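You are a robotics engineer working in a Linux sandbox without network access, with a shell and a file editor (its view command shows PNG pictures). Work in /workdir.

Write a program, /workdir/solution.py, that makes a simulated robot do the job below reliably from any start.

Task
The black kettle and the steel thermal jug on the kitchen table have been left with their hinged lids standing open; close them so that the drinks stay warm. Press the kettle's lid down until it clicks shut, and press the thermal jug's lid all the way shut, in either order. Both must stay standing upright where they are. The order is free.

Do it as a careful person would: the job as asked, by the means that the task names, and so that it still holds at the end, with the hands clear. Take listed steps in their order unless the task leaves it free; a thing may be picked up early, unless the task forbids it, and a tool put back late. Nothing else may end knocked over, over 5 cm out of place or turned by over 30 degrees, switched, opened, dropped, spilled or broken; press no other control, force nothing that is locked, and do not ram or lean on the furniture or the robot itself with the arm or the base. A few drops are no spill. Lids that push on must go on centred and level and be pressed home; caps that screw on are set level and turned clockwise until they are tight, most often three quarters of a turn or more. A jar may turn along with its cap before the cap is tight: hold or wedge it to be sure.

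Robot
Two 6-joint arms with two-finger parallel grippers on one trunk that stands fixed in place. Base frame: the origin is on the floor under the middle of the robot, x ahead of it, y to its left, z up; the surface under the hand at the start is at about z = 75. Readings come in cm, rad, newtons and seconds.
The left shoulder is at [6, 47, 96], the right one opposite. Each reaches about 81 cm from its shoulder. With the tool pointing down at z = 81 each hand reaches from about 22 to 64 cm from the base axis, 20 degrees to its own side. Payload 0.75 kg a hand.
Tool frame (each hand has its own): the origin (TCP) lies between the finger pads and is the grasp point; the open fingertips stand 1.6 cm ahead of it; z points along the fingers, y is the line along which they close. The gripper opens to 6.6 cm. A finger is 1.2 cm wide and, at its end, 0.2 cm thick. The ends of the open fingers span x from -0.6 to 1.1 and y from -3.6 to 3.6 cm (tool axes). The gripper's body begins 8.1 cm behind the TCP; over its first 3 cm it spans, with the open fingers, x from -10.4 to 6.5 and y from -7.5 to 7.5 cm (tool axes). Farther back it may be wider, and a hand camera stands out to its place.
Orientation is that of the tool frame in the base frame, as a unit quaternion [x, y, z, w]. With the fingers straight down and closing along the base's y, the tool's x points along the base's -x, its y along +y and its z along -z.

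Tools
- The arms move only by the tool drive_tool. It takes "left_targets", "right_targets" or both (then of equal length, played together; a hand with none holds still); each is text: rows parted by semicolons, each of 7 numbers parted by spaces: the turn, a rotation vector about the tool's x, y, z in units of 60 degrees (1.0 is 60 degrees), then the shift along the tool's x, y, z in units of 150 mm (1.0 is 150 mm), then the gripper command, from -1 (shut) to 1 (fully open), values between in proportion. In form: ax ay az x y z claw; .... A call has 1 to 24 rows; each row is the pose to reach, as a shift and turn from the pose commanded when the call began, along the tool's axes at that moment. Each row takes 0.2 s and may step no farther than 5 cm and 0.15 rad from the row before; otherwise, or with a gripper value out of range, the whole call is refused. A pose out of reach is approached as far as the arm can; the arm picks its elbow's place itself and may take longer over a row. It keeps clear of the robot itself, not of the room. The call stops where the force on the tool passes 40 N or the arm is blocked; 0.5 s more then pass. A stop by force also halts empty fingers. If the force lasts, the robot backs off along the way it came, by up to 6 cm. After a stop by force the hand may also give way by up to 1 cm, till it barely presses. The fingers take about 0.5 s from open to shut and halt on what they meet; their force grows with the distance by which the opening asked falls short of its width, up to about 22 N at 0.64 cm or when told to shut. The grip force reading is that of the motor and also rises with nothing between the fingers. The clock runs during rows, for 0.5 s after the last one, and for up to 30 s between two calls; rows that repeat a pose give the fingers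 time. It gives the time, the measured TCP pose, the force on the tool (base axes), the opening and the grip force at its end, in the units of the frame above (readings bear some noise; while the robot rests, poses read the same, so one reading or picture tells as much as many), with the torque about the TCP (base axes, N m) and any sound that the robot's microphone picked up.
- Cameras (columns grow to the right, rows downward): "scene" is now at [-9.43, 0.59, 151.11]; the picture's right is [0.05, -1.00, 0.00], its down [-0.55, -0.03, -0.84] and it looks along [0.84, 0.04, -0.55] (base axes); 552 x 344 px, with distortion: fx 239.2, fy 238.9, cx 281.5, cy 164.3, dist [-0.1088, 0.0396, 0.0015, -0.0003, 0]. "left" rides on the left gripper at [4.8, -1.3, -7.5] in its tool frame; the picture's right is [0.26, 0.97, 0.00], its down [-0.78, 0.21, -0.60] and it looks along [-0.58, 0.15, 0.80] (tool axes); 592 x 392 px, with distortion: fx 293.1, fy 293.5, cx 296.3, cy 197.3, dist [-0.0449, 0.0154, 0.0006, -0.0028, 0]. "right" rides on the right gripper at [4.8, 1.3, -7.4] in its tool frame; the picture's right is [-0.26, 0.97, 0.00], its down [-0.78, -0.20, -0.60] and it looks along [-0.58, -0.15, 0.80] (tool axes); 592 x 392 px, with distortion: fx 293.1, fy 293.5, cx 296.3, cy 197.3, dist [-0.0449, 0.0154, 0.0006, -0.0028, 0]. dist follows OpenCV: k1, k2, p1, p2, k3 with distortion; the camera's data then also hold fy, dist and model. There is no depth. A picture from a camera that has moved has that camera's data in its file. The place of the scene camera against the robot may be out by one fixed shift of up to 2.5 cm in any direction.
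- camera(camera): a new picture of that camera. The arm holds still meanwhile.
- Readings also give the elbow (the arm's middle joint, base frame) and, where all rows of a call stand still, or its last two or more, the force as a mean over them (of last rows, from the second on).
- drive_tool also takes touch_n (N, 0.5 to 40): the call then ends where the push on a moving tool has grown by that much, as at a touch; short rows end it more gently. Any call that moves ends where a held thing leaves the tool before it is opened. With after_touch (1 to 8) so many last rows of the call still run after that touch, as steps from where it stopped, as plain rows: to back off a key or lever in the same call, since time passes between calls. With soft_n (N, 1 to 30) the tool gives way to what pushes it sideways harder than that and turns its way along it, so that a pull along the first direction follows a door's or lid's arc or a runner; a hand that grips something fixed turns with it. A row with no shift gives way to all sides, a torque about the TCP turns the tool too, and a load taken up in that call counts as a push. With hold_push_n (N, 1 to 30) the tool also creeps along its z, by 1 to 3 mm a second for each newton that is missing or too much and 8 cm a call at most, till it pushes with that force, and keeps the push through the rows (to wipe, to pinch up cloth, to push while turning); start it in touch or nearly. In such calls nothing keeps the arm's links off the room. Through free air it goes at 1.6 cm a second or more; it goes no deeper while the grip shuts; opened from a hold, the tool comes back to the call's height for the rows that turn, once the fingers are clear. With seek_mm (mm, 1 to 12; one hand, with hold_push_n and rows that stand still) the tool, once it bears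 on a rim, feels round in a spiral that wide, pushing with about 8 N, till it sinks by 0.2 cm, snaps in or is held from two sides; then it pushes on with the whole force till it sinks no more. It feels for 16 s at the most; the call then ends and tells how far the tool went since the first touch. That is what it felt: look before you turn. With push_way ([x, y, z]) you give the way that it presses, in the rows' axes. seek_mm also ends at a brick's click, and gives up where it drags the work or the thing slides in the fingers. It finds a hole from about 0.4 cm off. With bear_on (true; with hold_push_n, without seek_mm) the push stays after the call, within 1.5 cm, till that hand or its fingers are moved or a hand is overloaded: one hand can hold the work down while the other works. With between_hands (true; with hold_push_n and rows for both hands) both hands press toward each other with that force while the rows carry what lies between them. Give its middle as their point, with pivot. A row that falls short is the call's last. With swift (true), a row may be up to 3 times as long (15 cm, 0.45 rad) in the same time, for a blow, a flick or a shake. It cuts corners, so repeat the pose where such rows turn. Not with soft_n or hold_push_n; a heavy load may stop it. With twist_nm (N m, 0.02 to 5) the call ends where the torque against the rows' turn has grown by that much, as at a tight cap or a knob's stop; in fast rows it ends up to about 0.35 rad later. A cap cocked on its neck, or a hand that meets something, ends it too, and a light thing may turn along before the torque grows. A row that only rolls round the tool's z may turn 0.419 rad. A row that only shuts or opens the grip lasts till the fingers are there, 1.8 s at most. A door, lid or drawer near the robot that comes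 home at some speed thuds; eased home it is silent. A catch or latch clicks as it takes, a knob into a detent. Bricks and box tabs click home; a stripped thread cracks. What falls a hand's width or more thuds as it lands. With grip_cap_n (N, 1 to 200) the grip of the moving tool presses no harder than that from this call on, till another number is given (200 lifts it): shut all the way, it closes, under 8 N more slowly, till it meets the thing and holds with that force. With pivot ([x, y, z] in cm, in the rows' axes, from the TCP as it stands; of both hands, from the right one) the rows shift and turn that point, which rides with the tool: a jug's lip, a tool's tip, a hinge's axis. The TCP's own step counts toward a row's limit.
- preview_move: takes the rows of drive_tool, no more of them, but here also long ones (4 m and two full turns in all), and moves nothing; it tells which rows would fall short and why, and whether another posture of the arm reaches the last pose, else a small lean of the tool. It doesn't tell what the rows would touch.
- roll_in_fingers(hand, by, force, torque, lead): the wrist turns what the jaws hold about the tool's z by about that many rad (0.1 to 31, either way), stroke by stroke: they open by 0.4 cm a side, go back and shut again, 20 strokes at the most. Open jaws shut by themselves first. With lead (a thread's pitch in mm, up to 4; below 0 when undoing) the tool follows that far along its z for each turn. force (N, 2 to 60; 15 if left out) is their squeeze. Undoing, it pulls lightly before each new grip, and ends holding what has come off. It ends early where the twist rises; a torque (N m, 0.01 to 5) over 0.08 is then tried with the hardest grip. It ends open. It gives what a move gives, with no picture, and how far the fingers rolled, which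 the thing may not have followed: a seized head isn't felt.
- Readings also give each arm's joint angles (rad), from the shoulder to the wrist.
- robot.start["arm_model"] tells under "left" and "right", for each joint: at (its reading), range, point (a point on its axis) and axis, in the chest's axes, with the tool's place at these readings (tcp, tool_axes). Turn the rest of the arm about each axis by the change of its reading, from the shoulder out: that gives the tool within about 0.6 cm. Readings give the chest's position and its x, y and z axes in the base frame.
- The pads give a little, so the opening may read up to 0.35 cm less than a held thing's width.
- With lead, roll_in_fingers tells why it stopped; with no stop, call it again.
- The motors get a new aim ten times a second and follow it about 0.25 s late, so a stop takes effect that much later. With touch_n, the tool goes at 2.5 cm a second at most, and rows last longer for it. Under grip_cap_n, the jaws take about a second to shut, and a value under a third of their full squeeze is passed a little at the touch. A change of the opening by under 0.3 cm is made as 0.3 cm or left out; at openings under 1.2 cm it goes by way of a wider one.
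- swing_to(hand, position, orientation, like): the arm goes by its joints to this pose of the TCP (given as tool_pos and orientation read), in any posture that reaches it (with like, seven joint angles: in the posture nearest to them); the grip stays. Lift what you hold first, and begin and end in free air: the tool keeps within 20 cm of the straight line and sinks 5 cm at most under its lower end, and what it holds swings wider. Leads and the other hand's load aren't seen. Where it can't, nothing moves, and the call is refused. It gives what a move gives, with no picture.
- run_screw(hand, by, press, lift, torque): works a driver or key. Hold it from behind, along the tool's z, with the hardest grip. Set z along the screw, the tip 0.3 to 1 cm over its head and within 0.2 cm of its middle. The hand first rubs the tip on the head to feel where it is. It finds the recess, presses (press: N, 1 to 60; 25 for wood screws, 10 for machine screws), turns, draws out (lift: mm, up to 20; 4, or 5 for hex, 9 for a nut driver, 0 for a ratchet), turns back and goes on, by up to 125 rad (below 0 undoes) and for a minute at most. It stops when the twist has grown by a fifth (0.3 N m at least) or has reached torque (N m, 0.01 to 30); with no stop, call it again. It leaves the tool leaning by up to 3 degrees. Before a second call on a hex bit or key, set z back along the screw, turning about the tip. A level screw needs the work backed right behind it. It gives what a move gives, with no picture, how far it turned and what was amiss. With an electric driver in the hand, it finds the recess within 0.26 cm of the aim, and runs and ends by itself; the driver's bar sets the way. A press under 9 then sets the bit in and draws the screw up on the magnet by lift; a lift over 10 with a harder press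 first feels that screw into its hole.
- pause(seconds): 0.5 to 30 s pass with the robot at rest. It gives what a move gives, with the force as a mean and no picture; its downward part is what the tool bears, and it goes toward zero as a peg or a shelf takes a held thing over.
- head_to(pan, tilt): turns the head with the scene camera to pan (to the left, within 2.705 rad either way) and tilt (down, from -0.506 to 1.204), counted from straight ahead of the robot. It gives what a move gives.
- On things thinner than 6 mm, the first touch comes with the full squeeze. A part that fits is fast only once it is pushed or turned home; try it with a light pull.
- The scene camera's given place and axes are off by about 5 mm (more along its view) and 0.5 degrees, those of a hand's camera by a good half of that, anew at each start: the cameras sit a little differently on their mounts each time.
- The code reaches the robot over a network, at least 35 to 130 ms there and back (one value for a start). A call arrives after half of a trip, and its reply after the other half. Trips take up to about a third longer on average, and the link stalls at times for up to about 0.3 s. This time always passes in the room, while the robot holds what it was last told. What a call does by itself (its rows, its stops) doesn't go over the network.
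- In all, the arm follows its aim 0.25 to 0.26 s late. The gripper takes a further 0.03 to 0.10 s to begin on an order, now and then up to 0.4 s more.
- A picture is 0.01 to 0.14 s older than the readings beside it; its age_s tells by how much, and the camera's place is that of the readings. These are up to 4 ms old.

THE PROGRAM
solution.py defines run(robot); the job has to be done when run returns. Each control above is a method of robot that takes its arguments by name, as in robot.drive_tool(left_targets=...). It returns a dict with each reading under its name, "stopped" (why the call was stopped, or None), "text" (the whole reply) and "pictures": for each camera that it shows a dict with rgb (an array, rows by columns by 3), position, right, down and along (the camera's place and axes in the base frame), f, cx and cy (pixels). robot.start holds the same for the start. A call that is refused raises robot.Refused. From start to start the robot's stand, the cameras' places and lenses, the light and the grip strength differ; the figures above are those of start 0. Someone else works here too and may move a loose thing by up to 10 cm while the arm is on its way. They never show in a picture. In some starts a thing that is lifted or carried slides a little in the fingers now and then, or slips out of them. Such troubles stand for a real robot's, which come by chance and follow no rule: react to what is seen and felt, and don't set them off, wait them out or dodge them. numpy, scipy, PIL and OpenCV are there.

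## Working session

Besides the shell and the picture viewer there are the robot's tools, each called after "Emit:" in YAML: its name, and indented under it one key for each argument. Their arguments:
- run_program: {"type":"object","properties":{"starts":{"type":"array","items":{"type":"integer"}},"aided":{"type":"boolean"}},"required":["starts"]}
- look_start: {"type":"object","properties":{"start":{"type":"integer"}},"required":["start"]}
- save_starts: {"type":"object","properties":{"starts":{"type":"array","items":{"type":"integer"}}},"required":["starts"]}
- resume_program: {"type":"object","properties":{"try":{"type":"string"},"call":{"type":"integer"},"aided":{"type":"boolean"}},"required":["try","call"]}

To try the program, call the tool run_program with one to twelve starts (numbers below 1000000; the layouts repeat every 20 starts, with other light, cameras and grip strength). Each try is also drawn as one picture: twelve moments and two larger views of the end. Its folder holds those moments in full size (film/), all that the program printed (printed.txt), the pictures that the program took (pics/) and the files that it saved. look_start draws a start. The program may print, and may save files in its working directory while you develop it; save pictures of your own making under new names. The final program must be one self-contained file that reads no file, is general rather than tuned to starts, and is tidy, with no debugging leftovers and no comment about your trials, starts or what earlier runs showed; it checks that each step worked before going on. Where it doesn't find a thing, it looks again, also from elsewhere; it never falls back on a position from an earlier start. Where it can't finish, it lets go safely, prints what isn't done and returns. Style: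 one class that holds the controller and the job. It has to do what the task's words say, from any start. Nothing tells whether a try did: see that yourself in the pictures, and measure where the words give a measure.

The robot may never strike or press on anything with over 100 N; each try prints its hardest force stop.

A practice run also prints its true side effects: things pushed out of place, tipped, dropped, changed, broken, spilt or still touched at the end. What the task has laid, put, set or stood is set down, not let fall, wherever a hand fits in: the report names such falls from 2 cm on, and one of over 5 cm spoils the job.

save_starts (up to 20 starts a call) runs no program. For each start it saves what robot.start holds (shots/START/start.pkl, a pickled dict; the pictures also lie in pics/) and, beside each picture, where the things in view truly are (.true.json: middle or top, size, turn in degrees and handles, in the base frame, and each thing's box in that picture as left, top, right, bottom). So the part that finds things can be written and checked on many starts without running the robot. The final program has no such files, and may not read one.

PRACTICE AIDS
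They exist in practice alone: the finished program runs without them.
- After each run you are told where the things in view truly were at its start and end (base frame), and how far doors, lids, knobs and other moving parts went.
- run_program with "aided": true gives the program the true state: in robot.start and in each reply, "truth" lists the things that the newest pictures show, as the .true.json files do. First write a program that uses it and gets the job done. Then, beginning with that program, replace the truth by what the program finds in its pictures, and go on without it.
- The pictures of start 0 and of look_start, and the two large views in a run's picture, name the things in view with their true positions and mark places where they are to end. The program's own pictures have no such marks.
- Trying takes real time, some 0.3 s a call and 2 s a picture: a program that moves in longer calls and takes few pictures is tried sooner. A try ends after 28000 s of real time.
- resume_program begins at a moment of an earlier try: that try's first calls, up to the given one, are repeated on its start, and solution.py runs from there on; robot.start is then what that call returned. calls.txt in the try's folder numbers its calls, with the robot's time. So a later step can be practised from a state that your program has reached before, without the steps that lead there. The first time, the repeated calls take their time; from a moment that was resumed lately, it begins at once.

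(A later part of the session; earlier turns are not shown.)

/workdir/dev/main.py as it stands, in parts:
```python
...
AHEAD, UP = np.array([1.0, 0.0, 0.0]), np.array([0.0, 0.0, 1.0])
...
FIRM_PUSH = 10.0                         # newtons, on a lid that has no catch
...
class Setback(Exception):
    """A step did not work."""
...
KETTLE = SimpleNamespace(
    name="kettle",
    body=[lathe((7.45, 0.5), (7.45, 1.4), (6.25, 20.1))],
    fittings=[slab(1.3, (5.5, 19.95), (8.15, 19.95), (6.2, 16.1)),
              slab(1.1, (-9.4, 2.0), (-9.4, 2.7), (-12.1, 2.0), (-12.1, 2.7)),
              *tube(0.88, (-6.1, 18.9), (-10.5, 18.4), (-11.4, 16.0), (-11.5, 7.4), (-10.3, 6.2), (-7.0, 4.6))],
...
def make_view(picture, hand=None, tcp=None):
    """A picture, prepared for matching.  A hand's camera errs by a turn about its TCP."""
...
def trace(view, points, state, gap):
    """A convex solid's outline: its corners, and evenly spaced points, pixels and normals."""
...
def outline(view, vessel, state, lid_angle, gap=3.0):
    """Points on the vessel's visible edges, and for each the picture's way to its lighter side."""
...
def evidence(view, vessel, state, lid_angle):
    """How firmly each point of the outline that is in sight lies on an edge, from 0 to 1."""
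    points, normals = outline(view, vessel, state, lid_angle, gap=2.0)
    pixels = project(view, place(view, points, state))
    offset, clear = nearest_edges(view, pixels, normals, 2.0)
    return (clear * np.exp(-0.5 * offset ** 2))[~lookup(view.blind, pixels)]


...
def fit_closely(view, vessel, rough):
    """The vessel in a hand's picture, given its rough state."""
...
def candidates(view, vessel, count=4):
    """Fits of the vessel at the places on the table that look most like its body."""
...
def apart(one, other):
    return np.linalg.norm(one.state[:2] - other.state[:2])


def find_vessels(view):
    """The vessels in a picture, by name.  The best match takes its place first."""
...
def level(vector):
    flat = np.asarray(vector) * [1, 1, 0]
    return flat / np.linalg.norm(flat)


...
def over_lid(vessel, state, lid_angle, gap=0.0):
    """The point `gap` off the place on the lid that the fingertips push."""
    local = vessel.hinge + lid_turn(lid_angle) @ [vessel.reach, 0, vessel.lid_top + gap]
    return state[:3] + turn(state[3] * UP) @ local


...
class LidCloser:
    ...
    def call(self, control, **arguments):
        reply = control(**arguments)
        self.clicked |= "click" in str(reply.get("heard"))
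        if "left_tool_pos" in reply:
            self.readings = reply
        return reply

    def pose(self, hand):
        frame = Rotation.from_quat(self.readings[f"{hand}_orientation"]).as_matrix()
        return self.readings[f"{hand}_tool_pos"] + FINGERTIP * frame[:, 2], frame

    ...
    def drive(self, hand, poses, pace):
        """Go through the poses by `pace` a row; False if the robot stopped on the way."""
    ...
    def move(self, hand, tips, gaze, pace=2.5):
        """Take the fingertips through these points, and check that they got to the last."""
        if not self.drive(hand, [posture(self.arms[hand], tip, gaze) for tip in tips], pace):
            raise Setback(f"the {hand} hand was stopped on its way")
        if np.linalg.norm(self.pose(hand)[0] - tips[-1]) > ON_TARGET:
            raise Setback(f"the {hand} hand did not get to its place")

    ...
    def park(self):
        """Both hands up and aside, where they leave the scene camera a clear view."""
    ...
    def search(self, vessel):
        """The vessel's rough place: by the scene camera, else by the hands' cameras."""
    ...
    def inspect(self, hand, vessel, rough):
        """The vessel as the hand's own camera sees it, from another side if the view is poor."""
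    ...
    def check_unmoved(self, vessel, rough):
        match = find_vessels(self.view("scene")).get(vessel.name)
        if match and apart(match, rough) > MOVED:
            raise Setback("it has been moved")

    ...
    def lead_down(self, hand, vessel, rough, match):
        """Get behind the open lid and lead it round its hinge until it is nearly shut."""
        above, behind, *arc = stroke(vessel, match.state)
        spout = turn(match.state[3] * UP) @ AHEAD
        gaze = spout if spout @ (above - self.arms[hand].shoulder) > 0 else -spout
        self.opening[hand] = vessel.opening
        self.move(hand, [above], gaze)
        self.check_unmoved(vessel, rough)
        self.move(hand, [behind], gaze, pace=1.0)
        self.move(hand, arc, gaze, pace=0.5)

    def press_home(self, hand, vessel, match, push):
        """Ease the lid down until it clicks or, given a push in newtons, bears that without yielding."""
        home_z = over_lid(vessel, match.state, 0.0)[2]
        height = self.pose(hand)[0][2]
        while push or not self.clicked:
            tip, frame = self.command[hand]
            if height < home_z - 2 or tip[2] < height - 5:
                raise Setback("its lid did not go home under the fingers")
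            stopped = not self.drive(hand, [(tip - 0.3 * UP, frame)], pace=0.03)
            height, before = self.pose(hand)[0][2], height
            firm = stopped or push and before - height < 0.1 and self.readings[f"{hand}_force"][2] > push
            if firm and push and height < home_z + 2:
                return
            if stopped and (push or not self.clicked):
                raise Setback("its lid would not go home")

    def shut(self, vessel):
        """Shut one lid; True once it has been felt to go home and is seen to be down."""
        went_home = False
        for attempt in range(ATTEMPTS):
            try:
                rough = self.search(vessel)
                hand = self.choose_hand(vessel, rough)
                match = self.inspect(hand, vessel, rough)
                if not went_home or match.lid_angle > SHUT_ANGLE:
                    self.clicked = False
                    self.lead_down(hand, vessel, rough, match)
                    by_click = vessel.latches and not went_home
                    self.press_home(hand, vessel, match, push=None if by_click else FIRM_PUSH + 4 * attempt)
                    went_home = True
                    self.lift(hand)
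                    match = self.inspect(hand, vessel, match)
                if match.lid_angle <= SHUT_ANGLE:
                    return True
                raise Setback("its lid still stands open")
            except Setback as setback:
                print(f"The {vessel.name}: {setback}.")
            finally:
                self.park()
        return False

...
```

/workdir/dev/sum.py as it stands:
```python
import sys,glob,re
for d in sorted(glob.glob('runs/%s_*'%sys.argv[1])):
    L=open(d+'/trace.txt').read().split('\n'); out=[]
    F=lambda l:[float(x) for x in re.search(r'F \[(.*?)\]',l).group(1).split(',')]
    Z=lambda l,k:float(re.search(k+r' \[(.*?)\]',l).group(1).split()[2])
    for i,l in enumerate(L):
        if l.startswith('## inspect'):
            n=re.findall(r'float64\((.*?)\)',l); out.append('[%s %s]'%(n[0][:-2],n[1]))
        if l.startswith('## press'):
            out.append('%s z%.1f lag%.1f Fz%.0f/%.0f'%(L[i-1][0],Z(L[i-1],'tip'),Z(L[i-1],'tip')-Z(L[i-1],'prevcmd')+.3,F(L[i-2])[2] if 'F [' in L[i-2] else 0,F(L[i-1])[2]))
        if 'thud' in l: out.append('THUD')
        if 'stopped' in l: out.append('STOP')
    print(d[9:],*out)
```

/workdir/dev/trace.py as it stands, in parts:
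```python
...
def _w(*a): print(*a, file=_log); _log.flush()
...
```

Emit:
run_program:
  starts: [22,23,24,25,26,27,28,29]

```text
start 22: the program ran to its end; ended at 118 s after 47 calls; force stops 0; side effects: none; picture: runs/007_start22/film.png
truly, at the start (base frame, cm): kettle lid middle [39.5, -8.5, 101.5], turned to 81.9 degrees (shut 0.0, open 82.0); jug lid middle [41.4, 12.3, 97.1], turned to 75.0 degrees (shut 0.0, open 75.0); thermal jug middle [41.1, 11.3, 84.0], turned 72.0 degrees; kettle middle [39.5, -11.7, 85.2], turned 90.0 degrees; kettle switch middle [39.5, -3.6, 77.3], turned to 0.0 degrees (shut 0.0, open 14.0)
truly, at the end (base frame, cm): kettle lid middle [39.5, -13.8, 95.3], turned to -0.0 degrees (shut 0.0, open 82.0); jug lid middle [40.5, 9.6, 92.9], turned to -0.0 degrees (shut 0.0, open 75.0); kettle middle [39.6, -11.7, 85.2], turned 90.0 degrees; thermal jug middle [41.1, 11.3, 84.0], turned 72.0 degrees
truly, parts that move: kettle lid turns from 0 (shut) to 82 (open) degrees: 81.9 at the start, -0 to 81.9 on the way, -0 at the end; jug lid turns from 0 (shut) to 75 (open) degrees: 75 at the start, -0 to 75 on the way, -0 at the end; kettle switch turns from 0 (shut) to 14 (open) degrees: 0 at the start, 0 to 0 on the way, 0 at the end
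The kettle's lid is shut.
The thermal jug's lid is shut.

start 23: the program ran to its end; ended at 126 s after 48 calls; force stops 0; side effects: none; picture: runs/007_start23/film.png
truly, at the start (base frame, cm): kettle lid middle [39.5, -3.5, 101.5], turned to 81.9 degrees (shut 0.0, open 82.0); jug lid middle [41.4, 17.3, 97.1], turned to 75.0 degrees (shut 0.0, open 75.0); kettle middle [39.5, -6.7, 85.2], turned 90.0 degrees; thermal jug middle [41.1, 16.3, 84.0], turned 72.0 degrees; kettle switch middle [39.5, 1.4, 77.3], turned to 0.0 degrees (shut 0.0, open 14.0)
truly, at the end (base frame, cm): kettle lid middle [39.5, -8.8, 95.3], turned to -0.0 degrees (shut 0.0, open 82.0); jug lid middle [40.5, 14.5, 92.9], turned to -0.0 degrees (shut 0.0, open 75.0); thermal jug middle [41.1, 16.3, 84.0], turned 72.0 degrees; kettle middle [39.6, -6.7, 85.2], turned 90.0 degrees
truly, parts that move: kettle lid turns from 0 (shut) to 82 (open) degrees: 81.9 at the start, -0 to 81.9 on the way, -0 at the end; jug lid turns from 0 (shut) to 75 (open) degrees: 75 at the start, -0 to 75 on the way, -0 at the end; kettle switch turns from 0 (shut) to 14 (open) degrees: 0 at the start, 0 to 0 on the way, 0 at the end
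The kettle's lid is shut.
The thermal jug's lid is shut.

start 24: the program ran to its end; ended at 122 s after 49 calls; force stops 0; side effects: none; picture: runs/007_start24/film.png
truly, at the start (base frame, cm): kettle lid middle [39.5, -13.5, 101.5], turned to 81.9 degrees (shut 0.0, open 82.0); jug lid middle [41.4, 7.3, 97.1], turned to 75.0 degrees (shut 0.0, open 75.0); kettle middle [39.5, -16.7, 85.2], turned 90.0 degrees; thermal jug middle [41.1, 6.3, 84.0], turned 72.0 degrees; kettle switch middle [39.5, -8.6, 77.3], turned to 0.0 degrees (shut 0.0, open 14.0)
truly, at the end (base frame, cm): kettle lid middle [39.6, -18.8, 95.3], turned to -0.0 degrees (shut 0.0, open 82.0); jug lid middle [40.5, 4.5, 92.9], turned to -0.0 degrees (shut 0.0, open 75.0); kettle middle [39.6, -16.6, 85.2], turned 90.0 degrees
truly, parts that move: kettle lid turns from 0 (shut) to 82 (open) degrees: 81.9 at the start, -0 to 81.9 on the way, -0 at the end; jug lid turns from 0 (shut) to 75 (open) degrees: 75 at the start, -0 to 75 on the way, -0 at the end; kettle switch turns from 0 (shut) to 14 (open) degrees: 0 at the start, 0 to 0 on the way, 0 at the end
The kettle's lid is shut.
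The thermal jug's lid is shut.

start 25: the program ran to its end; ended at 120 s after 47 calls; force stops 0; side effects: none; picture: runs/007_start25/film.png
truly, at the start (base frame, cm): kettle lid middle [39.5, -8.5, 101.5], turned to 81.9 degrees (shut 0.0, open 82.0); jug lid middle [41.4, 12.3, 97.1], turned to 75.0 degrees (shut 0.0, open 75.0); thermal jug middle [41.1, 11.3, 84.0], turned 72.0 degrees; kettle middle [39.5, -11.7, 85.2], turned 90.0 degrees; kettle switch middle [39.5, -3.6, 77.3], turned to 0.0 degrees (shut 0.0, open 14.0)
truly, at the end (base frame, cm): kettle lid middle [39.5, -13.8, 95.3], turned to -0.0 degrees (shut 0.0, open 82.0); jug lid middle [40.5, 9.5, 92.9], turned to -0.0 degrees (shut 0.0, open 75.0); kettle middle [39.5, -11.7, 85.2], turned 90.0 degrees; thermal jug middle [41.1, 11.3, 84.0], turned 73.0 degrees
truly, parts that move: kettle lid turns from 0 (shut) to 82 (open) degrees: 81.9 at the start, -0 to 81.9 on the way, -0 at the end; jug lid turns from 0 (shut) to 75 (open) degrees: 75 at the start, -0 to 75 on the way, -0 at the end; kettle switch turns from 0 (shut) to 14 (open) degrees: 0 at the start, 0 to 0 on the way, 0 at the end
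The kettle's lid is shut.
The thermal jug's lid is shut.

start 26: the program ran to its end; ended at 134 s after 51 calls; force stops 0; side effects: none; picture: runs/007_start26/film.png
truly, at the start (base frame, cm): kettle lid middle [39.5, -3.5, 101.5], turned to 81.9 degrees (shut 0.0, open 82.0); jug lid middle [41.4, 17.3, 97.1], turned to 75.0 degrees (shut 0.0, open 75.0); thermal jug middle [41.1, 16.3, 84.0], turned 72.0 degrees; kettle middle [39.5, -6.7, 85.2], turned 90.0 degrees; kettle switch middle [39.5, 1.4, 77.3], turned to 0.0 degrees (shut 0.0, open 14.0)
truly, at the end (base frame, cm): kettle lid middle [39.5, -8.8, 95.3], turned to -0.0 degrees (shut 0.0, open 82.0); jug lid middle [40.6, 14.5, 92.9], turned to -0.0 degrees (shut 0.0, open 75.0); thermal jug middle [41.1, 16.3, 84.0], turned 72.0 degrees; kettle middle [39.6, -6.7, 85.2], turned 90.0 degrees
truly, parts that move: kettle lid turns from 0 (shut) to 82 (open) degrees: 81.9 at the start, -0 to 81.9 on the way, -0 at the end; jug lid turns from 0 (shut) to 75 (open) degrees: 75 at the start, -0 to 75 on the way, -0 at the end; kettle switch turns from 0 (shut) to 14 (open) degrees: 0 at the start, 0 to 0 on the way, 0 at the end
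The kettle's lid is shut.
The thermal jug's lid is shut.

start 27: the program ran to its end; ended at 130 s after 51 calls; force stops 0; side effects: none; picture: runs/007_start27/film.png
truly, at the start (base frame, cm): kettle lid middle [39.5, -13.5, 101.5], turned to 81.9 degrees (shut 0.0, open 82.0); jug lid middle [41.4, 7.3, 97.1], turned to 75.0 degrees (shut 0.0, open 75.0); thermal jug middle [41.1, 6.3, 84.0], turned 72.0 degrees; kettle middle [39.5, -16.7, 85.2], turned 90.0 degrees; kettle switch middle [39.5, -8.6, 77.3], turned to 0.0 degrees (shut 0.0, open 14.0)
truly, at the end (base frame, cm): kettle lid middle [39.6, -18.8, 95.3], turned to -0.0 degrees (shut 0.0, open 82.0); jug lid middle [40.5, 4.5, 92.9], turned to -0.0 degrees (shut 0.0, open 75.0); kettle middle [39.6, -16.6, 85.2], turned 90.0 degrees
truly, parts that move: kettle lid turns from 0 (shut) to 82 (open) degrees: 81.9 at the start, -0 to 81.9 on the way, -0 at the end; jug lid turns from 0 (shut) to 75 (open) degrees: 75 at the start, -0 to 75 on the way, -0 at the end; kettle switch turns from 0 (shut) to 14 (open) degrees: 0 at the start, 0 to 0 on the way, 0 at the end
The kettle's lid is shut.
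The thermal jug's lid is shut.

start 28: the program ran to its end; ended at 119 s after 47 calls; force stops 0; side effects: none; picture: runs/007_start28/film.png
truly, at the start (base frame, cm): kettle lid middle [39.5, -8.5, 101.5], turned to 81.9 degrees (shut 0.0, open 82.0); jug lid middle [41.4, 12.3, 97.1], turned to 75.0 degrees (shut 0.0, open 75.0); thermal jug middle [41.1, 11.3, 84.0], turned 72.0 degrees; kettle middle [39.5, -11.7, 85.2], turned 90.0 degrees; kettle switch middle [39.5, -3.6, 77.3], turned to 0.0 degrees (shut 0.0, open 14.0)
truly, at the end (base frame, cm): kettle lid middle [39.5, -13.8, 95.3], turned to -0.0 degrees (shut 0.0, open 82.0); jug lid middle [40.5, 9.5, 92.9], turned to -0.0 degrees (shut 0.0, open 75.0); kettle middle [39.6, -11.7, 85.2], turned 90.0 degrees; thermal jug middle [41.1, 11.3, 84.0], turned 72.0 degrees
truly, parts that move: kettle lid turns from 0 (shut) to 82 (open) degrees: 81.9 at the start, -0 to 81.9 on the way, -0 at the end; jug lid turns from 0 (shut) to 75 (open) degrees: 75 at the start, -0 to 75 on the way, -0 at the end; kettle switch turns from 0 (shut) to 14 (open) degrees: 0 at the start, 0 to 0 on the way, 0 at the end
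The kettle's lid is shut.
The thermal jug's lid is shut.

start 29: the program ran to its end; ended at 120 s after 47 calls; force stops 0; side effects: none; picture: runs/007_start29/film.png
truly, at the start (base frame, cm): kettle lid middle [39.5, -13.5, 101.5], turned to 81.9 degrees (shut 0.0, open 82.0); jug lid middle [41.4, 7.3, 97.1], turned to 75.0 degrees (shut 0.0, open 75.0); kettle middle [39.5, -16.7, 85.2], turned 90.0 degrees; kettle switch middle [39.5, -8.6, 77.3], turned to 0.0 degrees (shut 0.0, open 14.0); thermal jug middle [41.1, 6.3, 84.0], turned 72.0 degrees
truly, at the end (base frame, cm): kettle lid middle [39.5, -18.8, 95.3], turned to -0.0 degrees (shut 0.0, open 82.0); jug lid middle [40.6, 4.5, 92.9], turned to -0.0 degrees (shut 0.0, open 75.0); kettle middle [39.6, -16.7, 85.2], turned 90.0 degrees
truly, parts that move: kettle lid turns from 0 (shut) to 82 (open) degrees: 81.9 at the start, -0 to 81.9 on the way, -0 at the end; jug lid turns from 0 (shut) to 75 (open) degrees: 75 at the start, -0 to 75 on the way, -0 at the end; kettle switch turns from 0 (shut) to 14 (open) degrees: 0 at the start, 0 to 0 on the way, 0 at the end
solution.py:577: RuntimeWarning: invalid value encountered in arccos
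  _w(h[0], 't', r['clock'], 'n', kw[h + '_targets'].count(';') + 1, 'prevcmd', self.command[h][0], 'tip', self.pose(h)[0], 'lean %.0f' % np.degrees(np.arccos(-self.pose(h)[1][2, 2])), 'el', r[h + '_joint angles'][3], 'F', r[h + '_force'], r.get('heard', ''), (r['stopped'] or '')[:90])
The kettle's lid is shut.
The thermal jug's lid is shut.
```

```bash
cd /workdir && python3 dev/sum.py 007; grep -A9 lead_down runs/007_start26/trace.txt | head -12 | cut -c1-160
```

```text
start22 [82 0.73] r z96.4 lag0.4 Fz12/12 [0 0.66] [75 0.67] THUD l z93.5 lag0.9 Fz15/17 [3 0.59]
start23 [82 0.64] r z96.4 lag0.6 Fz14/10 [0 0.66] [75 0.73] l z93.6 lag0.8 Fz5/11 [2 0.68]
start24 [82 0.76] r z96.2 lag0.8 Fz9/14 [0 0.68] [75 0.67] l z93.6 lag0.0 Fz2/14 [2 0.52]
start25 [82 0.71] r z95.9 lag0.2 Fz10/10 [0 0.63] [75 0.72] l z93.4 lag1.1 Fz10/11 [2 0.66]
start26 [82 0.73] r z96.3 lag0.9 Fz13/18 [0 0.63] [75 0.72] l z93.2 lag1.0 Fz7/13 [3 0.6]
start27 [82 0.72] r z96.2 lag1.2 Fz18/20 [0 0.65] [75 0.71] THUD l z93.8 lag0.8 Fz7/11 [2 0.63]
start28 [82 0.73] r z96.2 lag0.5 Fz14/14 [0 0.63] [75 0.74] THUD l z93.8 lag1.1 Fz6/12 [2 0.63]
start29 [82 0.73] r z96.0 lag1.0 Fz13/18 [0 0.6] [75 0.66] THUD l z93.9 lag0.1 Fz10/15 [2 0.57]
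## lead_down 
r t 31.6 n 10 prevcmd [ 39.08 -10.6   98.71] tip [ 39.12 -10.46  97.36] lean 1 el 1.077 F [16.8, 19.6, 5.2]  
r t 34.3 n 10 prevcmd [ 39.08 -10.6   98.41] tip [ 39.16 -10.46  97.08] lean 1 el 1.087 F [17.2, 18.1, 5.3]  
r t 36.9 n 10 prevcmd [ 39.08 -10.6   98.11] tip [ 39.08 -10.5   96.72] lean 1 el 1.101 F [16.2, 18.4, 4.9]  
r t 39.5 n 10 prevcmd [ 39.08 -10.6   97.81] tip [ 39.1  -10.5   96.66] lean 1 el 1.107 F [14.5, 16.4, 5.7]  
r t 42.2 n 10 prevcmd [ 39.08 -10.6   97.51] tip [ 39.11 -10.5   96.59] lean 1 el 1.11 F [14.4, 14.7, 6.1]  
r t 44.9 n 10 prevcmd [ 39.08 -10.6   97.21] tip [ 39.11 -10.49  96.54] lean 1 el 1.117 F [13.7, 15.6, 9.1]  
r t 47.5 n 10 prevcmd [ 39.08 -10.6   96.91] tip [ 39.11 -10.46  96.54] lean 1 el 1.122 F [12.2, 12.9, 8.6]  
r t 50.1 n 10 prevcmd [ 39.08 -10.6   96.61] tip [ 39.1  -10.47  96.53] lean 0 el 1.136 F [13.4, 14.0, 12.9]  
r t 52.8 n 10 prevcmd [ 39.08 -10.6   96.31] tip [ 39.12 -10.43  96.52] lean 0 el 1.141 F [12.5, 13.3, 14.7]  
--
## lead_down 
```

View /workdir/runs/007_start26/film.png

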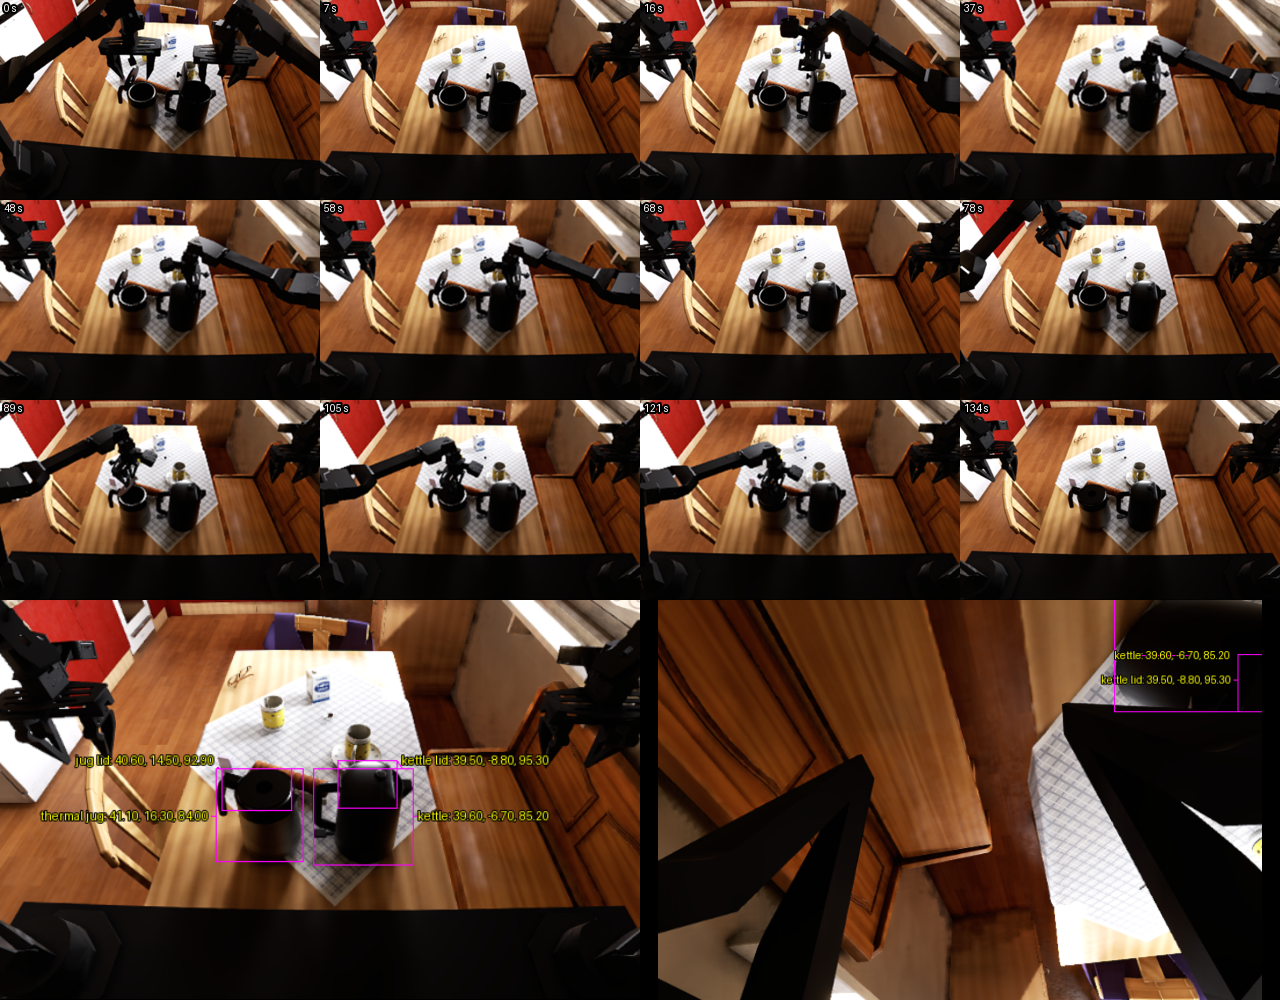

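```bash
cd /workdir && for n in 22 28 29 25; do echo $n; grep -E "^l" runs/007_start$n/trace.txt | grep -B4 -A2 -E "thud|Fzzz" | cut -c1-130 | sed 's/lean.*F/F/'; done; grep -E "^l" runs/007_start25/trace.txt | tail -13 | head -10 | cut -c1-130| sed 's/lean.*F/F/'
```

```text
22
l t 95.9 n 10 prevcmd [39.43  5.55 94.41] tip [39.49  5.56 94.47] F [6.4, -8.8, 6.8]  
l t 98.4 n 10 prevcmd [39.43  5.55 94.11] tip [39.5   5.51 94.17] F [5.9, -7.9, 6.7]  
l t 101.0 n 10 prevcmd [39.43  5.55 93.81] tip [39.48  5.52 93.82] F [7.4, -8.8, 6.4]  
l t 103.5 n 10 prevcmd [39.43  5.55 93.51] tip [39.52  5.5  93.72] F [2.4, -4.6, 5.8]  
l t 106.1 n 10 prevcmd [39.43  5.55 93.21] tip [39.47  5.47 93.56] F [13.5, -16.4, 14.8] thud 
l t 108.7 n 10 prevcmd [39.43  5.55 92.91] tip [39.5   5.42 93.54] F [13.8, -17.7, 17.1]  
l t 111.8 n 13 prevcmd [39.43  5.55 92.61] tip [ 39.77   5.43 109.02] F [0.6, -1.7, -6.1]  
28
l t 95.6 n 10 prevcmd [40.32  7.13 94.46] tip [40.38  7.1  94.74] F [4.5, -3.6, 6.1]  
l t 98.2 n 10 prevcmd [40.32  7.13 94.16] tip [40.41  7.06 94.55] F [3.0, -2.9, 7.4]  
l t 100.8 n 10 prevcmd [40.32  7.13 93.86] tip [40.38  7.04 94.26] F [2.9, -3.7, 6.5]  
l t 103.3 n 10 prevcmd [40.32  7.13 93.56] tip [40.38  7.06 94.01] F [3.2, -1.8, 6.0]  
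l t 105.9 n 10 prevcmd [40.32  7.13 93.26] tip [40.4   7.02 93.79] F [-2.6, 2.3, 6.3] thud 
l t 108.5 n 10 prevcmd [40.32  7.13 92.96] tip [40.43  6.96 93.79] F [4.3, -4.9, 11.7]  
l t 111.6 n 13 prevcmd [40.32  7.13 92.66] tip [ 40.65   7.   109.57] F [1.2, 0.2, -8.3]  
29
l t 96.1 n 10 prevcmd [39.55  0.97 95.6 ] tip [39.56  0.98 95.15] F [2.3, -3.0, 6.9]  
l t 98.7 n 10 prevcmd [39.55  0.97 95.3 ] tip [39.53  1.02 94.75] F [-0.7, 0.4, 4.9]  
l t 101.3 n 10 prevcmd [39.55  0.97 95.  ] tip [39.54  0.98 94.48] F [5.8, -6.9, 6.1]  
l t 104.0 n 10 prevcmd [39.55  0.97 94.7 ] tip [39.57  0.94 94.2 ] F [-1.1, 2.4, 4.0]  
l t 106.6 n 10 prevcmd [39.55  0.97 94.4 ] tip [39.58  0.93 93.9 ] F [6.7, -11.7, 9.9] thud 
l t 109.2 n 10 prevcmd [39.55  0.97 94.1 ] tip [39.61  0.9  93.91] F [11.8, -15.2, 15.4]  
l t 112.4 n 12 prevcmd [39.55  0.97 93.8 ] tip [ 39.87   0.53 108.32] F [-1.4, 2.2, -10.1]  
25
l t 86.9 n 10 prevcmd [39.68  6.85 95.25] tip [39.78  6.86 95.65] F [4.9, -4.1, 6.6]  
l t 89.4 n 10 prevcmd [39.68  6.85 94.95] tip [39.73  6.81 95.34] F [4.6, -4.5, 6.7]  
l t 92.0 n 10 prevcmd [39.68  6.85 94.65] tip [39.78  6.79 95.1 ] F [4.2, -5.6, 6.9]  
l t 94.6 n 10 prevcmd [39.68  6.85 94.35] tip [39.72  6.81 94.57] F [-1.0, 2.3, 3.5]  
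l t 97.2 n 10 prevcmd [39.68  6.85 94.05] tip [39.75  6.8  94.4 ] F [4.8, -4.6, 5.6]  
l t 99.9 n 10 prevcmd [39.68  6.85 93.75] tip [39.79  6.74 94.23] F [4.6, -4.2, 6.9]  
l t 102.5 n 10 prevcmd [39.68  6.85 93.45] tip [39.73  6.78 93.77] F [3.7, -4.1, 7.3]  
l t 105.0 n 10 prevcmd [39.68  6.85 93.15] tip [39.73  6.79 93.56] F [1.4, -1.5, 4.5]  
l t 107.6 n 10 prevcmd [39.68  6.85 92.85] tip [39.75  6.75 93.41] F [6.8, -6.0, 9.8]  
l t 110.2 n 10 prevcmd [39.68  6.85 92.55] tip [39.79  6.66 93.37] F [5.3, -6.9, 10.8]  
```

```bash
cd /workdir && python3 - <<'E'
s=open('dev/main.py').read()
a=s.index("    def press_home"); b=s.index("    def shut(self")
s=s[:a]+'''    def press_home(self, hand, vessel, match, until_click, push):
        """Ease the lid down until it clicks, or else until it lies level and bears `push` newtons."""
        home_z = over_lid(vessel, match.state, 0.0)[2]
        height, stopped = self.pose(hand)[0][2], False
        while not (until_click and self.clicked):
            tip, frame = self.command[hand]
            if stopped or height < home_z - 2 or tip[2] < height - 5:
                raise Setback("its lid did not go home")
            stopped = not self.drive(hand, [(tip - 0.3 * UP, frame)], pace=0.03)
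            before, height = height, self.pose(hand)[0][2]
            firm = stopped or (before - height < 0.1 and self.readings[f"{hand}_force"][2] > push)
            if not until_click and firm and height < home_z + 2:
                return

'''+s[b:]
s=s.replace('''                    by_click = vessel.latches and not went_home
                    self.press_home(hand, vessel, match, push=None if by_click else FIRM_PUSH + 4 * attempt)
''','''                    self.press_home(hand, vessel, match, vessel.latches and not went_home, FIRM_PUSH + 4 * attempt)
''')
s=s.replace('''        self.move(hand, [behind], gaze, pace=1.0)
''','''        self.move(hand, [behind], gaze, pace=1.0)
        self.check_unmoved(vessel, rough)
''')
s=s.replace('''        reply = control(**arguments)
''','''        try:
            reply = control(**arguments)
        except self.robot.Refused as refusal:
            raise Setback(f"a call was refused ({refusal})") from refusal
''')
open('dev/main.py','w').write(s)
t=open('dev/trace.py').read().replace("np.arccos(-self.pose(h)[1][2, 2])","np.arccos(min(1, -self.pose(h)[1][2, 2]))"); open('dev/trace.py','w').write(t)
E
cat > dev/t_margin.py <<'E'

_ph = LidCloser.press_home
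def _more(self, hand, *a):
    _ph(self, hand, *a)
    for _ in range(14):
        tip, frame = self.command[hand]
        if not self.drive(hand, [(tip - 0.3 * UP, frame)], pace=0.03): break
LidCloser.press_home = _more
def run(robot):
    j = LidCloser(robot); j.park(); j.shut(KETTLE)
E
cat dev/main.py dev/trace.py dev/t_margin.py > solution.py
cat > dev/ev2.py <<'E'
import sys,glob,pickle,numpy as np
sys.path.insert(0,'dev'); import main as S
np.set_printoptions(precision=2,suppress=True,linewidth=170)
def load(f):
    r=pickle.load(open(f,'rb')); cam,pic=list(r['pictures'].items())[0]
    return S.make_view(pic) if cam=='scene' else S.make_view(pic,cam,r['state'][cam+'_tool_pos'])
v,hand=(S.KETTLE,'right') if sys.argv[1]=='k' else (S.JUG,'left')
rng=np.random.default_rng(0)
for d in sorted(glob.glob('runs/007_*')):
    view=load(sorted(glob.glob(d+'/shot*scene.pkl'))[0]); F=S.find_vessels(view); m=F[v.name]
    false=max([c.support for c in S.candidates(view,v,6) if all(S.apart(c,o)>6 for o in F.values())])
    hv=load(sorted(glob.glob(d+f'/shot*{hand}.pkl'))[0]); good=S.fit_closely(hv,v,m.state); out=[]
    for a in rng.uniform(0,6.3)+np.arange(4)*1.57:
        c=S.fit_closely(hv,v,m.state+np.r_[10*np.cos(a),10*np.sin(a),0,0,0,0,0]); out.append('%.2f/%.0f'%(c.support,S.apart(c,good)))
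    h=S.find_vessels(hv).get(v.name)
    print(d[9:],'scene %.2f false %.2f'%(m.support,false),'hand %.2f'%good.support,'off',*out,'search by hand',None if h is None else '%.2f/%.1f'%(h.support,S.apart(h,good)))
E
(OMP_NUM_THREADS=1 python3 dev/ev2.py k > /tmp/k.txt &  OMP_NUM_THREADS=1 python3 dev/ev2.py j > /tmp/j.txt; wait); cat /tmp/k.txt /tmp/j.txt
```

```text
start22 scene 0.77 false 0.32 hand 0.73 off 0.73/0 0.24/16 0.63/1 0.63/1 search by hand 0.57/1.8
start23 scene 0.79 false 0.43 hand 0.64 off 0.68/0 0.68/1 0.16/7 0.23/6 search by hand 0.68/0.5
start24 scene 0.81 false 0.40 hand 0.76 off 0.37/4 0.67/1 0.44/4 0.12/8 search by hand 0.76/0.4
start25 scene 0.82 false 0.40 hand 0.71 off 0.22/6 0.17/13 0.35/2 0.37/4 search by hand 0.71/68.5
start26 scene 0.81 false 0.37 hand 0.73 off 0.30/3 0.57/1 0.53/2 0.31/5 search by hand None
start27 scene 0.82 false 0.34 hand 0.72 off 0.20/8 0.43/5 0.70/0 0.20/7 search by hand 0.69/0.1
start28 scene 0.82 false 0.41 hand 0.73 off 0.58/2 0.37/3 0.73/0 0.73/0 search by hand 0.73/0.5
start29 scene 0.79 false 0.37 hand 0.73 off 0.16/7 0.42/4 0.73/0 0.44/2 search by hand 0.73/0.3
start22 scene 0.67 false 0.34 hand 0.67 off 0.67/0 0.67/0 0.21/7 0.30/3 search by hand 0.67/0.5
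start23 scene 0.66 false 0.35 hand 0.73 off 0.15/7 0.47/2 0.27/11 0.25/14 search by hand 0.73/0.4
start24 scene 0.67 false 0.28 hand 0.67 off 0.44/1 0.22/3 0.25/12 0.27/10 search by hand 0.67/0.0
start25 scene 0.70 false 0.29 hand 0.72 off 0.27/14 0.37/2 0.71/0 0.27/8 search by hand 0.70/54.2
start26 scene 0.70 false 0.36 hand 0.72 off 0.28/7 0.73/0 0.36/2 0.25/13 search by hand 0.73/0.0
start27 scene 0.70 false 0.27 hand 0.71 off 0.21/12 0.19/13 0.71/0 0.71/0 search by hand 0.71/0.4
start28 scene 0.66 false 0.26 hand 0.74 off 0.33/15 0.22/13 0.23/3 0.74/0 search by hand None
start29 scene 0.62 false 0.24 hand 0.66 off 0.20/12 0.25/12 0.30/3 0.18/10 search by hand 0.66/0.3
```

Emit:
run_program:
  starts: [26,27]
  aided: true

```text
start 26: the program ran to its end; ended at 76 s after 30 calls; force stops 1, the hardest at 40 N; side effects: none; picture: runs/008_start26/film.png
truly, at the start (base frame, cm): kettle lid middle [39.5, -3.5, 101.5], turned to 81.9 degrees (shut 0.0, open 82.0); jug lid middle [41.4, 17.3, 97.1], turned to 75.0 degrees (shut 0.0, open 75.0); thermal jug middle [41.1, 16.3, 84.0], turned 72.0 degrees; kettle middle [39.5, -6.7, 85.2], turned 90.0 degrees; kettle switch middle [39.5, 1.4, 77.3], turned to 0.0 degrees (shut 0.0, open 14.0)
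truly, at the end (base frame, cm): kettle lid middle [39.6, -8.7, 95.4], turned to -0.0 degrees (shut 0.0, open 82.0); jug lid middle [41.4, 17.3, 97.1], turned to 75.0 degrees (shut 0.0, open 75.0); thermal jug middle [41.1, 16.3, 84.0], turned 72.0 degrees; kettle middle [39.7, -6.6, 85.2], turned 90.0 degrees
truly, parts that move: kettle lid turns from 0 (shut) to 82 (open) degrees: 81.9 at the start, -0 to 81.9 on the way, -0 at the end; jug lid turns from 0 (shut) to 75 (open) degrees: 75 at the start, 75 to 75 on the way, 75 at the end; kettle switch turns from 0 (shut) to 14 (open) degrees: 0 at the start, 0 to 0 on the way, 0 at the end

start 27: the program ran to its end; ended at 73 s after 30 calls; force stops 1, the hardest at 40 N; side effects: none; picture: runs/008_start27/film.png
truly, at the start (base frame, cm): kettle lid middle [39.5, -13.5, 101.5], turned to 81.9 degrees (shut 0.0, open 82.0); jug lid middle [41.4, 7.3, 97.1], turned to 75.0 degrees (shut 0.0, open 75.0); thermal jug middle [41.1, 6.3, 84.0], turned 72.0 degrees; kettle middle [39.5, -16.7, 85.2], turned 90.0 degrees; kettle switch middle [39.5, -8.6, 77.3], turned to 0.0 degrees (shut 0.0, open 14.0)
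truly, at the end (base frame, cm): kettle lid middle [39.6, -18.8, 95.3], turned to -0.0 degrees (shut 0.0, open 82.0); jug lid middle [41.4, 7.3, 97.1], turned to 75.0 degrees (shut 0.0, open 75.0); kettle middle [39.6, -16.6, 85.2], turned 90.0 degrees
truly, parts that move: kettle lid turns from 0 (shut) to 82 (open) degrees: 81.9 at the start, -0 to 81.9 on the way, -0 at the end; jug lid turns from 0 (shut) to 75 (open) degrees: 75 at the start, 75 to 75 on the way, 75 at the end; kettle switch turns from 0 (shut) to 14 (open) degrees: 0 at the start, 0 to 0 on the way, 0 at the end
```

```bash
cd /workdir && for n in 26 27; do echo $n; grep -B2 -A6 click runs/008_start$n/trace.txt | grep -v '##' | cut -c1-150 | sed 's/lean.*F/F/;s/prevcmd .[0-9. -]* \([0-9.]* *\)\]/cmd \1/'; done; grep -l . runs/007_start25/shot*; grep -E "##" runs/007_start25/trace.txt | cut -c1-140
```

```text
26
r t 57.1 n 10 cmd 96.02 tip [ 39.17 -10.49  96.49] F [3.9, 4.8, 11.0]  
r t 59.8 n 10 cmd 95.72 tip [ 39.16 -10.49  96.36] F [11.9, 13.2, 18.2]  
r t 62.4 n 10 cmd 95.42 tip [ 39.18 -10.44  96.25] F [8.4, 11.0, 18.4] click 
r t 65.1 n 10 cmd 95.12 tip [ 39.17 -10.43  96.26] F [7.3, 8.4, 18.7]  
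r t 67.7 n 10 cmd 94.82 tip [ 39.21 -10.39  96.35] F [3.8, 2.7, 3.3]  stopped in row 10 (right hand): the force on
r t 70.4 n 10 cmd 96.35 tip [ 39.37 -10.29 109.91] F [-5.0, -5.3, -10.6]  
r t 72.6 n 8 cmd  tip [ 31.47 -18.26 112.19] F [11.6, 14.2, 10.0]  
27
r t 54.7 n 10 cmd 95.89 tip [ 39.24 -19.78  96.4 ] F [9.3, 7.8, 18.0]  
r t 57.3 n 10 cmd 95.59 tip [ 39.24 -19.78  96.37] F [8.2, 6.1, 18.4]  
r t 59.9 n 10 cmd 95.29 tip [ 39.22 -19.77  96.17] F [7.7, 6.5, 20.5] click 
r t 62.4 n 10 cmd 94.99 tip [ 39.25 -19.75  96.2 ] F [6.2, 4.6, 23.7]  
r t 65.1 n 10 cmd 94.69 tip [ 39.23 -19.72  96.26] F [5.0, 4.5, 6.8]  stopped in row 10 (right hand): the force o
r t 67.7 n 10 cmd 96.26 tip [ 39.13 -19.9  111.41] F [-15.7, -12.6, -13.5]  
r t 70.0 n 9 cmd  tip [ 30.25 -26.53 111.99] F [11.9, 8.2, 7.8]  
runs/007_start25/shot_01_scene.pkl
runs/007_start25/shot_02_right.pkl
runs/007_start25/shot_03_scene.pkl
runs/007_start25/shot_04_right.pkl
runs/007_start25/shot_05_scene.pkl
runs/007_start25/shot_06_left.pkl
runs/007_start25/shot_07_scene.pkl
runs/007_start25/shot_08_left.pkl
## search (array([ 41.65, -14.42,  74.41]), array([-90.53,   0.  ,  -0.05,   0.  ]), np.float64(82.0), np.float64(0.82))
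## inspect (array([ 40.22, -14.52,  74.7 ]), array([-90.42,   2.12,   1.82,  -0.44]), np.float64(82.0), np.float64(0.71))
## lead_down 
## press_home 
## inspect (array([ 40.02, -14.5 ,  74.72]), array([-90.26,   2.13,   2.26,  -0.49]), np.float64(0.0), np.float64(0.63))
## search (array([41.75,  8.07, 74.81]), array([-108.32,   -0.04,    0.01,   -0.  ]), np.float64(75.0), np.float64(0.71))
## inspect (array([40.34,  8.77, 74.84]), array([-109.09,   -3.02,   -4.06,    2.41]), np.float64(75.0), np.float64(0.72))
## lead_down 
## press_home 
## inspect (array([39.16,  9.49, 74.14]), array([-109.71,   -1.2 ,   -1.23,    1.95]), np.float64(2.0), np.float64(0.66))
```

```bash
cd /workdir && cat > /tmp/d.py <<'E'
import sys,glob,pickle,numpy as np
sys.path.insert(0,'dev'); import main as S
np.set_printoptions(precision=2,suppress=True,linewidth=170)
for f in ('runs/007_start25/shot_02_right.pkl','runs/007_start26/shot_02_right.pkl'):
    r=pickle.load(open(f,'rb')); cam,pic=list(r['pictures'].items())[0]
    view=S.make_view(pic,cam,r['state'][cam+'_tool_pos'])
    for c in S.candidates(view,S.KETTLE): print(c.state,c.lid_angle,round(c.support,2))
E
OMP_NUM_THREADS=1 python3 /tmp/d.py; grep -h -o "stopped in row.*" runs/008_start26/calls.txt runs/005_start3/printed.txt | head -2 | cut -c1-600
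```

```text
[ 40.18 -14.47  74.71  -1.57   0.04   0.03  -0.  ] 82.0 0.71
[59.84 10.52 75.05  1.29  0.   -0.02  0.  ] 0.0 0.21
[ 68.93 -10.18  75.03   2.96  -0.     0.01  -0.  ] 3.0 0.26
[65.05 49.3  75.02 -2.64 -0.03 -0.03  0.01] 20.0 0.71
[38.16 -9.52 75.08 -1.64 -0.02  0.   -0.  ] 82.0 0.49
[47.45  5.21 74.9  -2.43 -0.02 -0.05  0.05] 0.0 0.2
[60.96 22.05 74.99  0.63  0.    0.   -0.  ] 44.0 0.09
[73.8  31.27 75.05 -1.71 -0.01  0.01  0.  ] 7.0 0.41
stopped in row 3 (right hand): the force on the tool passed its limit at 40 N (the readings are from after the stop); the commanded pose is now the measured one {}
```

```bash
cd /workdir && cat > dev/t_margin.py <<'E'

def run(robot):
    global STRETCH
    j = LidCloser(robot); j.park(); KETTLE.reach = 9.2; hand = 'right'
    rough = j.search(KETTLE); m = j.inspect(hand, KETTLE, rough); j.lead_down(hand, KETTLE, rough, m); j.press_home(hand, KETTLE, m, True, 10)
    gaze = level(-j.command[hand][1][:, 0])
    for st in (0.95, 0.86, 0.8):
        if st < 0.95:
            STRETCH = st
            j.move(hand, [over_lid(KETTLE, m.state, 0, 4.0)], gaze, 1.0); j.move(hand, [over_lid(KETTLE, m.state, 0, 2.0)], gaze, 0.3)
        _w('@@', st)
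        for _ in range(25):
            tip, frame = j.command[hand]
            if not j.drive(hand, [(tip - 0.3 * UP, frame)], pace=0.03): break
    STRETCH = 0.95; j.park()
E
cat dev/main.py dev/trace.py dev/t_margin.py > solution.py
cat > /tmp/d.py <<'E'
import sys,glob,pickle,numpy as np
sys.path.insert(0,'dev'); import main as S
for f in sorted(glob.glob('runs/007_start2[2359]/shot_0[2468]*')):
    r=pickle.load(open(f,'rb')); cam,pic=list(r['pictures'].items())[0]; v=S.KETTLE if cam=='right' else S.JUG
    view=S.make_view(pic,cam,r['state'][cam+'_tool_pos'])
    print(f[9:],[ '%.2f %d/%d'%(c.support,len(S.evidence(view,v,c.state,c.lid_angle)),len(S.outline(view,v,c.state,c.lid_angle,2.)[0])) for c in S.candidates(view,v) if c.support>.42])
E
OMP_NUM_THREADS=1 python3 /tmp/d.py
```

```text
start22/shot_02_right.pkl ['0.57 291/413', '0.42 150/206']
start22/shot_04_right.pkl ['0.51 241/313', '0.52 135/219', '0.90 84/217', '0.42 169/226']
start22/shot_06_left.pkl ['0.67 472/576']
start22/shot_08_left.pkl []
start23/shot_02_right.pkl ['0.68 282/412']
start23/shot_04_right.pkl ['0.47 132/281']
start23/shot_06_left.pkl ['0.73 502/608']
start23/shot_08_left.pkl ['0.42 177/230', '0.49 121/253']
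start25/shot_02_right.pkl ['0.71 304/404', '0.71 68/263']
start25/shot_04_right.pkl ['0.53 305/305']
start25/shot_06_left.pkl ['0.44 482/568', '0.70 130/247', '0.55 134/328']
start25/shot_08_left.pkl ['0.52 128/321', '0.64 432/493']
start29/shot_02_right.pkl ['0.73 275/429']
start29/shot_04_right.pkl ['0.51 285/300']
start29/shot_06_left.pkl ['0.66 597/597', '0.46 168/374']
start29/shot_08_left.pkl ['0.58 464/504']
```

Emit:
run_program:
  starts: [26,27]
  aided: true

```text
start 26: the program ran to its end; ended at 161 s after 63 calls; force stops 3, the hardest at 49 N; side effects: none; picture: runs/009_start26/film.png
truly, at the start (base frame, cm): kettle lid middle [39.5, -3.5, 101.5], turned to 81.9 degrees (shut 0.0, open 82.0); jug lid middle [41.4, 17.3, 97.1], turned to 75.0 degrees (shut 0.0, open 75.0); thermal jug middle [41.1, 16.3, 84.0], turned 72.0 degrees; kettle middle [39.5, -6.7, 85.2], turned 90.0 degrees; kettle switch middle [39.5, 1.4, 77.3], turned to 0.0 degrees (shut 0.0, open 14.0)
truly, at the end (base frame, cm): kettle lid middle [40.0, -8.3, 95.3], turned to -0.0 degrees (shut 0.0, open 82.0); jug lid middle [41.4, 17.3, 97.1], turned to 75.0 degrees (shut 0.0, open 75.0); thermal jug middle [41.1, 16.3, 84.0], turned 72.0 degrees; kettle middle [40.0, -6.1, 85.2], turned 90.0 degrees
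truly, parts that move: kettle lid turns from 0 (shut) to 82 (open) degrees: 81.9 at the start, -0 to 81.9 on the way, -0 at the end; jug lid turns from 0 (shut) to 75 (open) degrees: 75 at the start, 75 to 75 on the way, 75 at the end; kettle switch turns from 0 (shut) to 14 (open) degrees: 0 at the start, 0 to 0 on the way, 0 at the end

start 27: the program ran to its end; ended at 125 s after 52 calls; force stops 3, the hardest at 40 N; side effects: none; picture: runs/009_start27/film.png
truly, at the start (base frame, cm): kettle lid middle [39.5, -13.5, 101.5], turned to 81.9 degrees (shut 0.0, open 82.0); jug lid middle [41.4, 7.3, 97.1], turned to 75.0 degrees (shut 0.0, open 75.0); thermal jug middle [41.1, 6.3, 84.0], turned 72.0 degrees; kettle middle [39.5, -16.7, 85.2], turned 90.0 degrees; kettle switch middle [39.5, -8.6, 77.3], turned to 0.0 degrees (shut 0.0, open 14.0)
truly, at the end (base frame, cm): kettle lid middle [39.8, -18.6, 95.3], turned to -0.0 degrees (shut 0.0, open 82.0); jug lid middle [41.4, 7.3, 97.1], turned to 75.0 degrees (shut 0.0, open 75.0); kettle middle [39.8, -16.5, 85.2], turned 90.0 degrees
truly, parts that move: kettle lid turns from 0 (shut) to 82 (open) degrees: 81.9 at the start, -0 to 81.9 on the way, -0 at the end; jug lid turns from 0 (shut) to 75 (open) degrees: 75 at the start, 75 to 75 on the way, 75 at the end; kettle switch turns from 0 (shut) to 14 (open) degrees: 0 at the start, 0 to 0 on the way, 0 at the end
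```

```bash
cd /workdir && python3 - <<'E'
import re
for n in (26,27):
    out=[]; on=False
    for l in open(f'runs/009_start{n}/trace.txt'):
        if l.startswith('## lead'): on=True; print(n,end=' ')
        if l.startswith('@@'): print('\n  ',l.strip(),end=' ')
        if on and l.startswith('r t') and ' n 10 ' in l or on and ' n 11 ' in l:
            F=[float(x) for x in re.search(r'F \[(.*?)\]',l).group(1).split(',')]; z=float(re.search(r'tip \[(.*?)\]',l).group(1).split()[2])
            print('%.1f:%.0f/%.0f%s%s'%(z,(F[0]**2+F[1]**2)**.5,F[2],' CLICK' if 'click' in l else '',' STOP lean'+re.search(r'lean (\d+)',l).group(1) if 'stopped' in l else ''),end=' ')
    print()
E
```

```text
26 97.7:23/5 97.5:22/6 97.1:22/4 96.9:23/5 96.9:19/5 96.6:20/6 96.5:21/9 96.5:18/10 96.5:18/12 96.5:15/13 96.5:18/16 96.4:6/12 96.2:12/18 CLICK 
   @@ 0.95 96.2:4/17 96.2:8/22 96.2:7/22 96.2:10/27 96.2:9/29 96.2:9/32 96.3:3/32 96.3:3/0 STOP lean4 
   @@ 0.86 98.6:7/7 98.2:7/8 97.9:7/6 97.6:7/6 97.4:5/7 97.1:5/7 96.8:3/5 96.5:3/6 96.3:9/11 96.3:13/18 96.3:9/18 96.3:10/21 96.3:10/22 96.3:7/23 96.4:2/0 STOP lean7 
   @@ 0.8 98.5:5/7 98.4:5/7 98.2:3/6 97.7:5/6 97.5:4/7 97.1:3/7 96.8:5/7 96.7:9/13 96.7:2/3 STOP lean16 111.2:23/-15 
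27 97.7:20/3 97.5:14/2 97.4:17/4 97.2:14/4 97.0:14/4 96.8:10/2 96.5:12/5 96.4:14/10 96.4:13/11 96.4:13/14 96.3:8/14 96.2:4/14 CLICK 
   @@ 0.95 96.2:5/6 STOP lean1 
   @@ 0.86 97.4:16/3 97.2:14/4 97.1:11/5 96.9:11/4 96.7:11/4 96.5:3/2 96.3:7/5 96.1:8/7 96.1:8/-3 STOP lean0 
   @@ 0.8 98.6:3/6 98.4:2/8 98.0:0/5 97.7:3/6 97.5:2/6 97.1:3/6 97.0:1/7 96.5:2/6 96.3:2/6 96.2:2/9 96.1:7/18 96.2:6/6 STOP lean1 111.3:19/-13 
```

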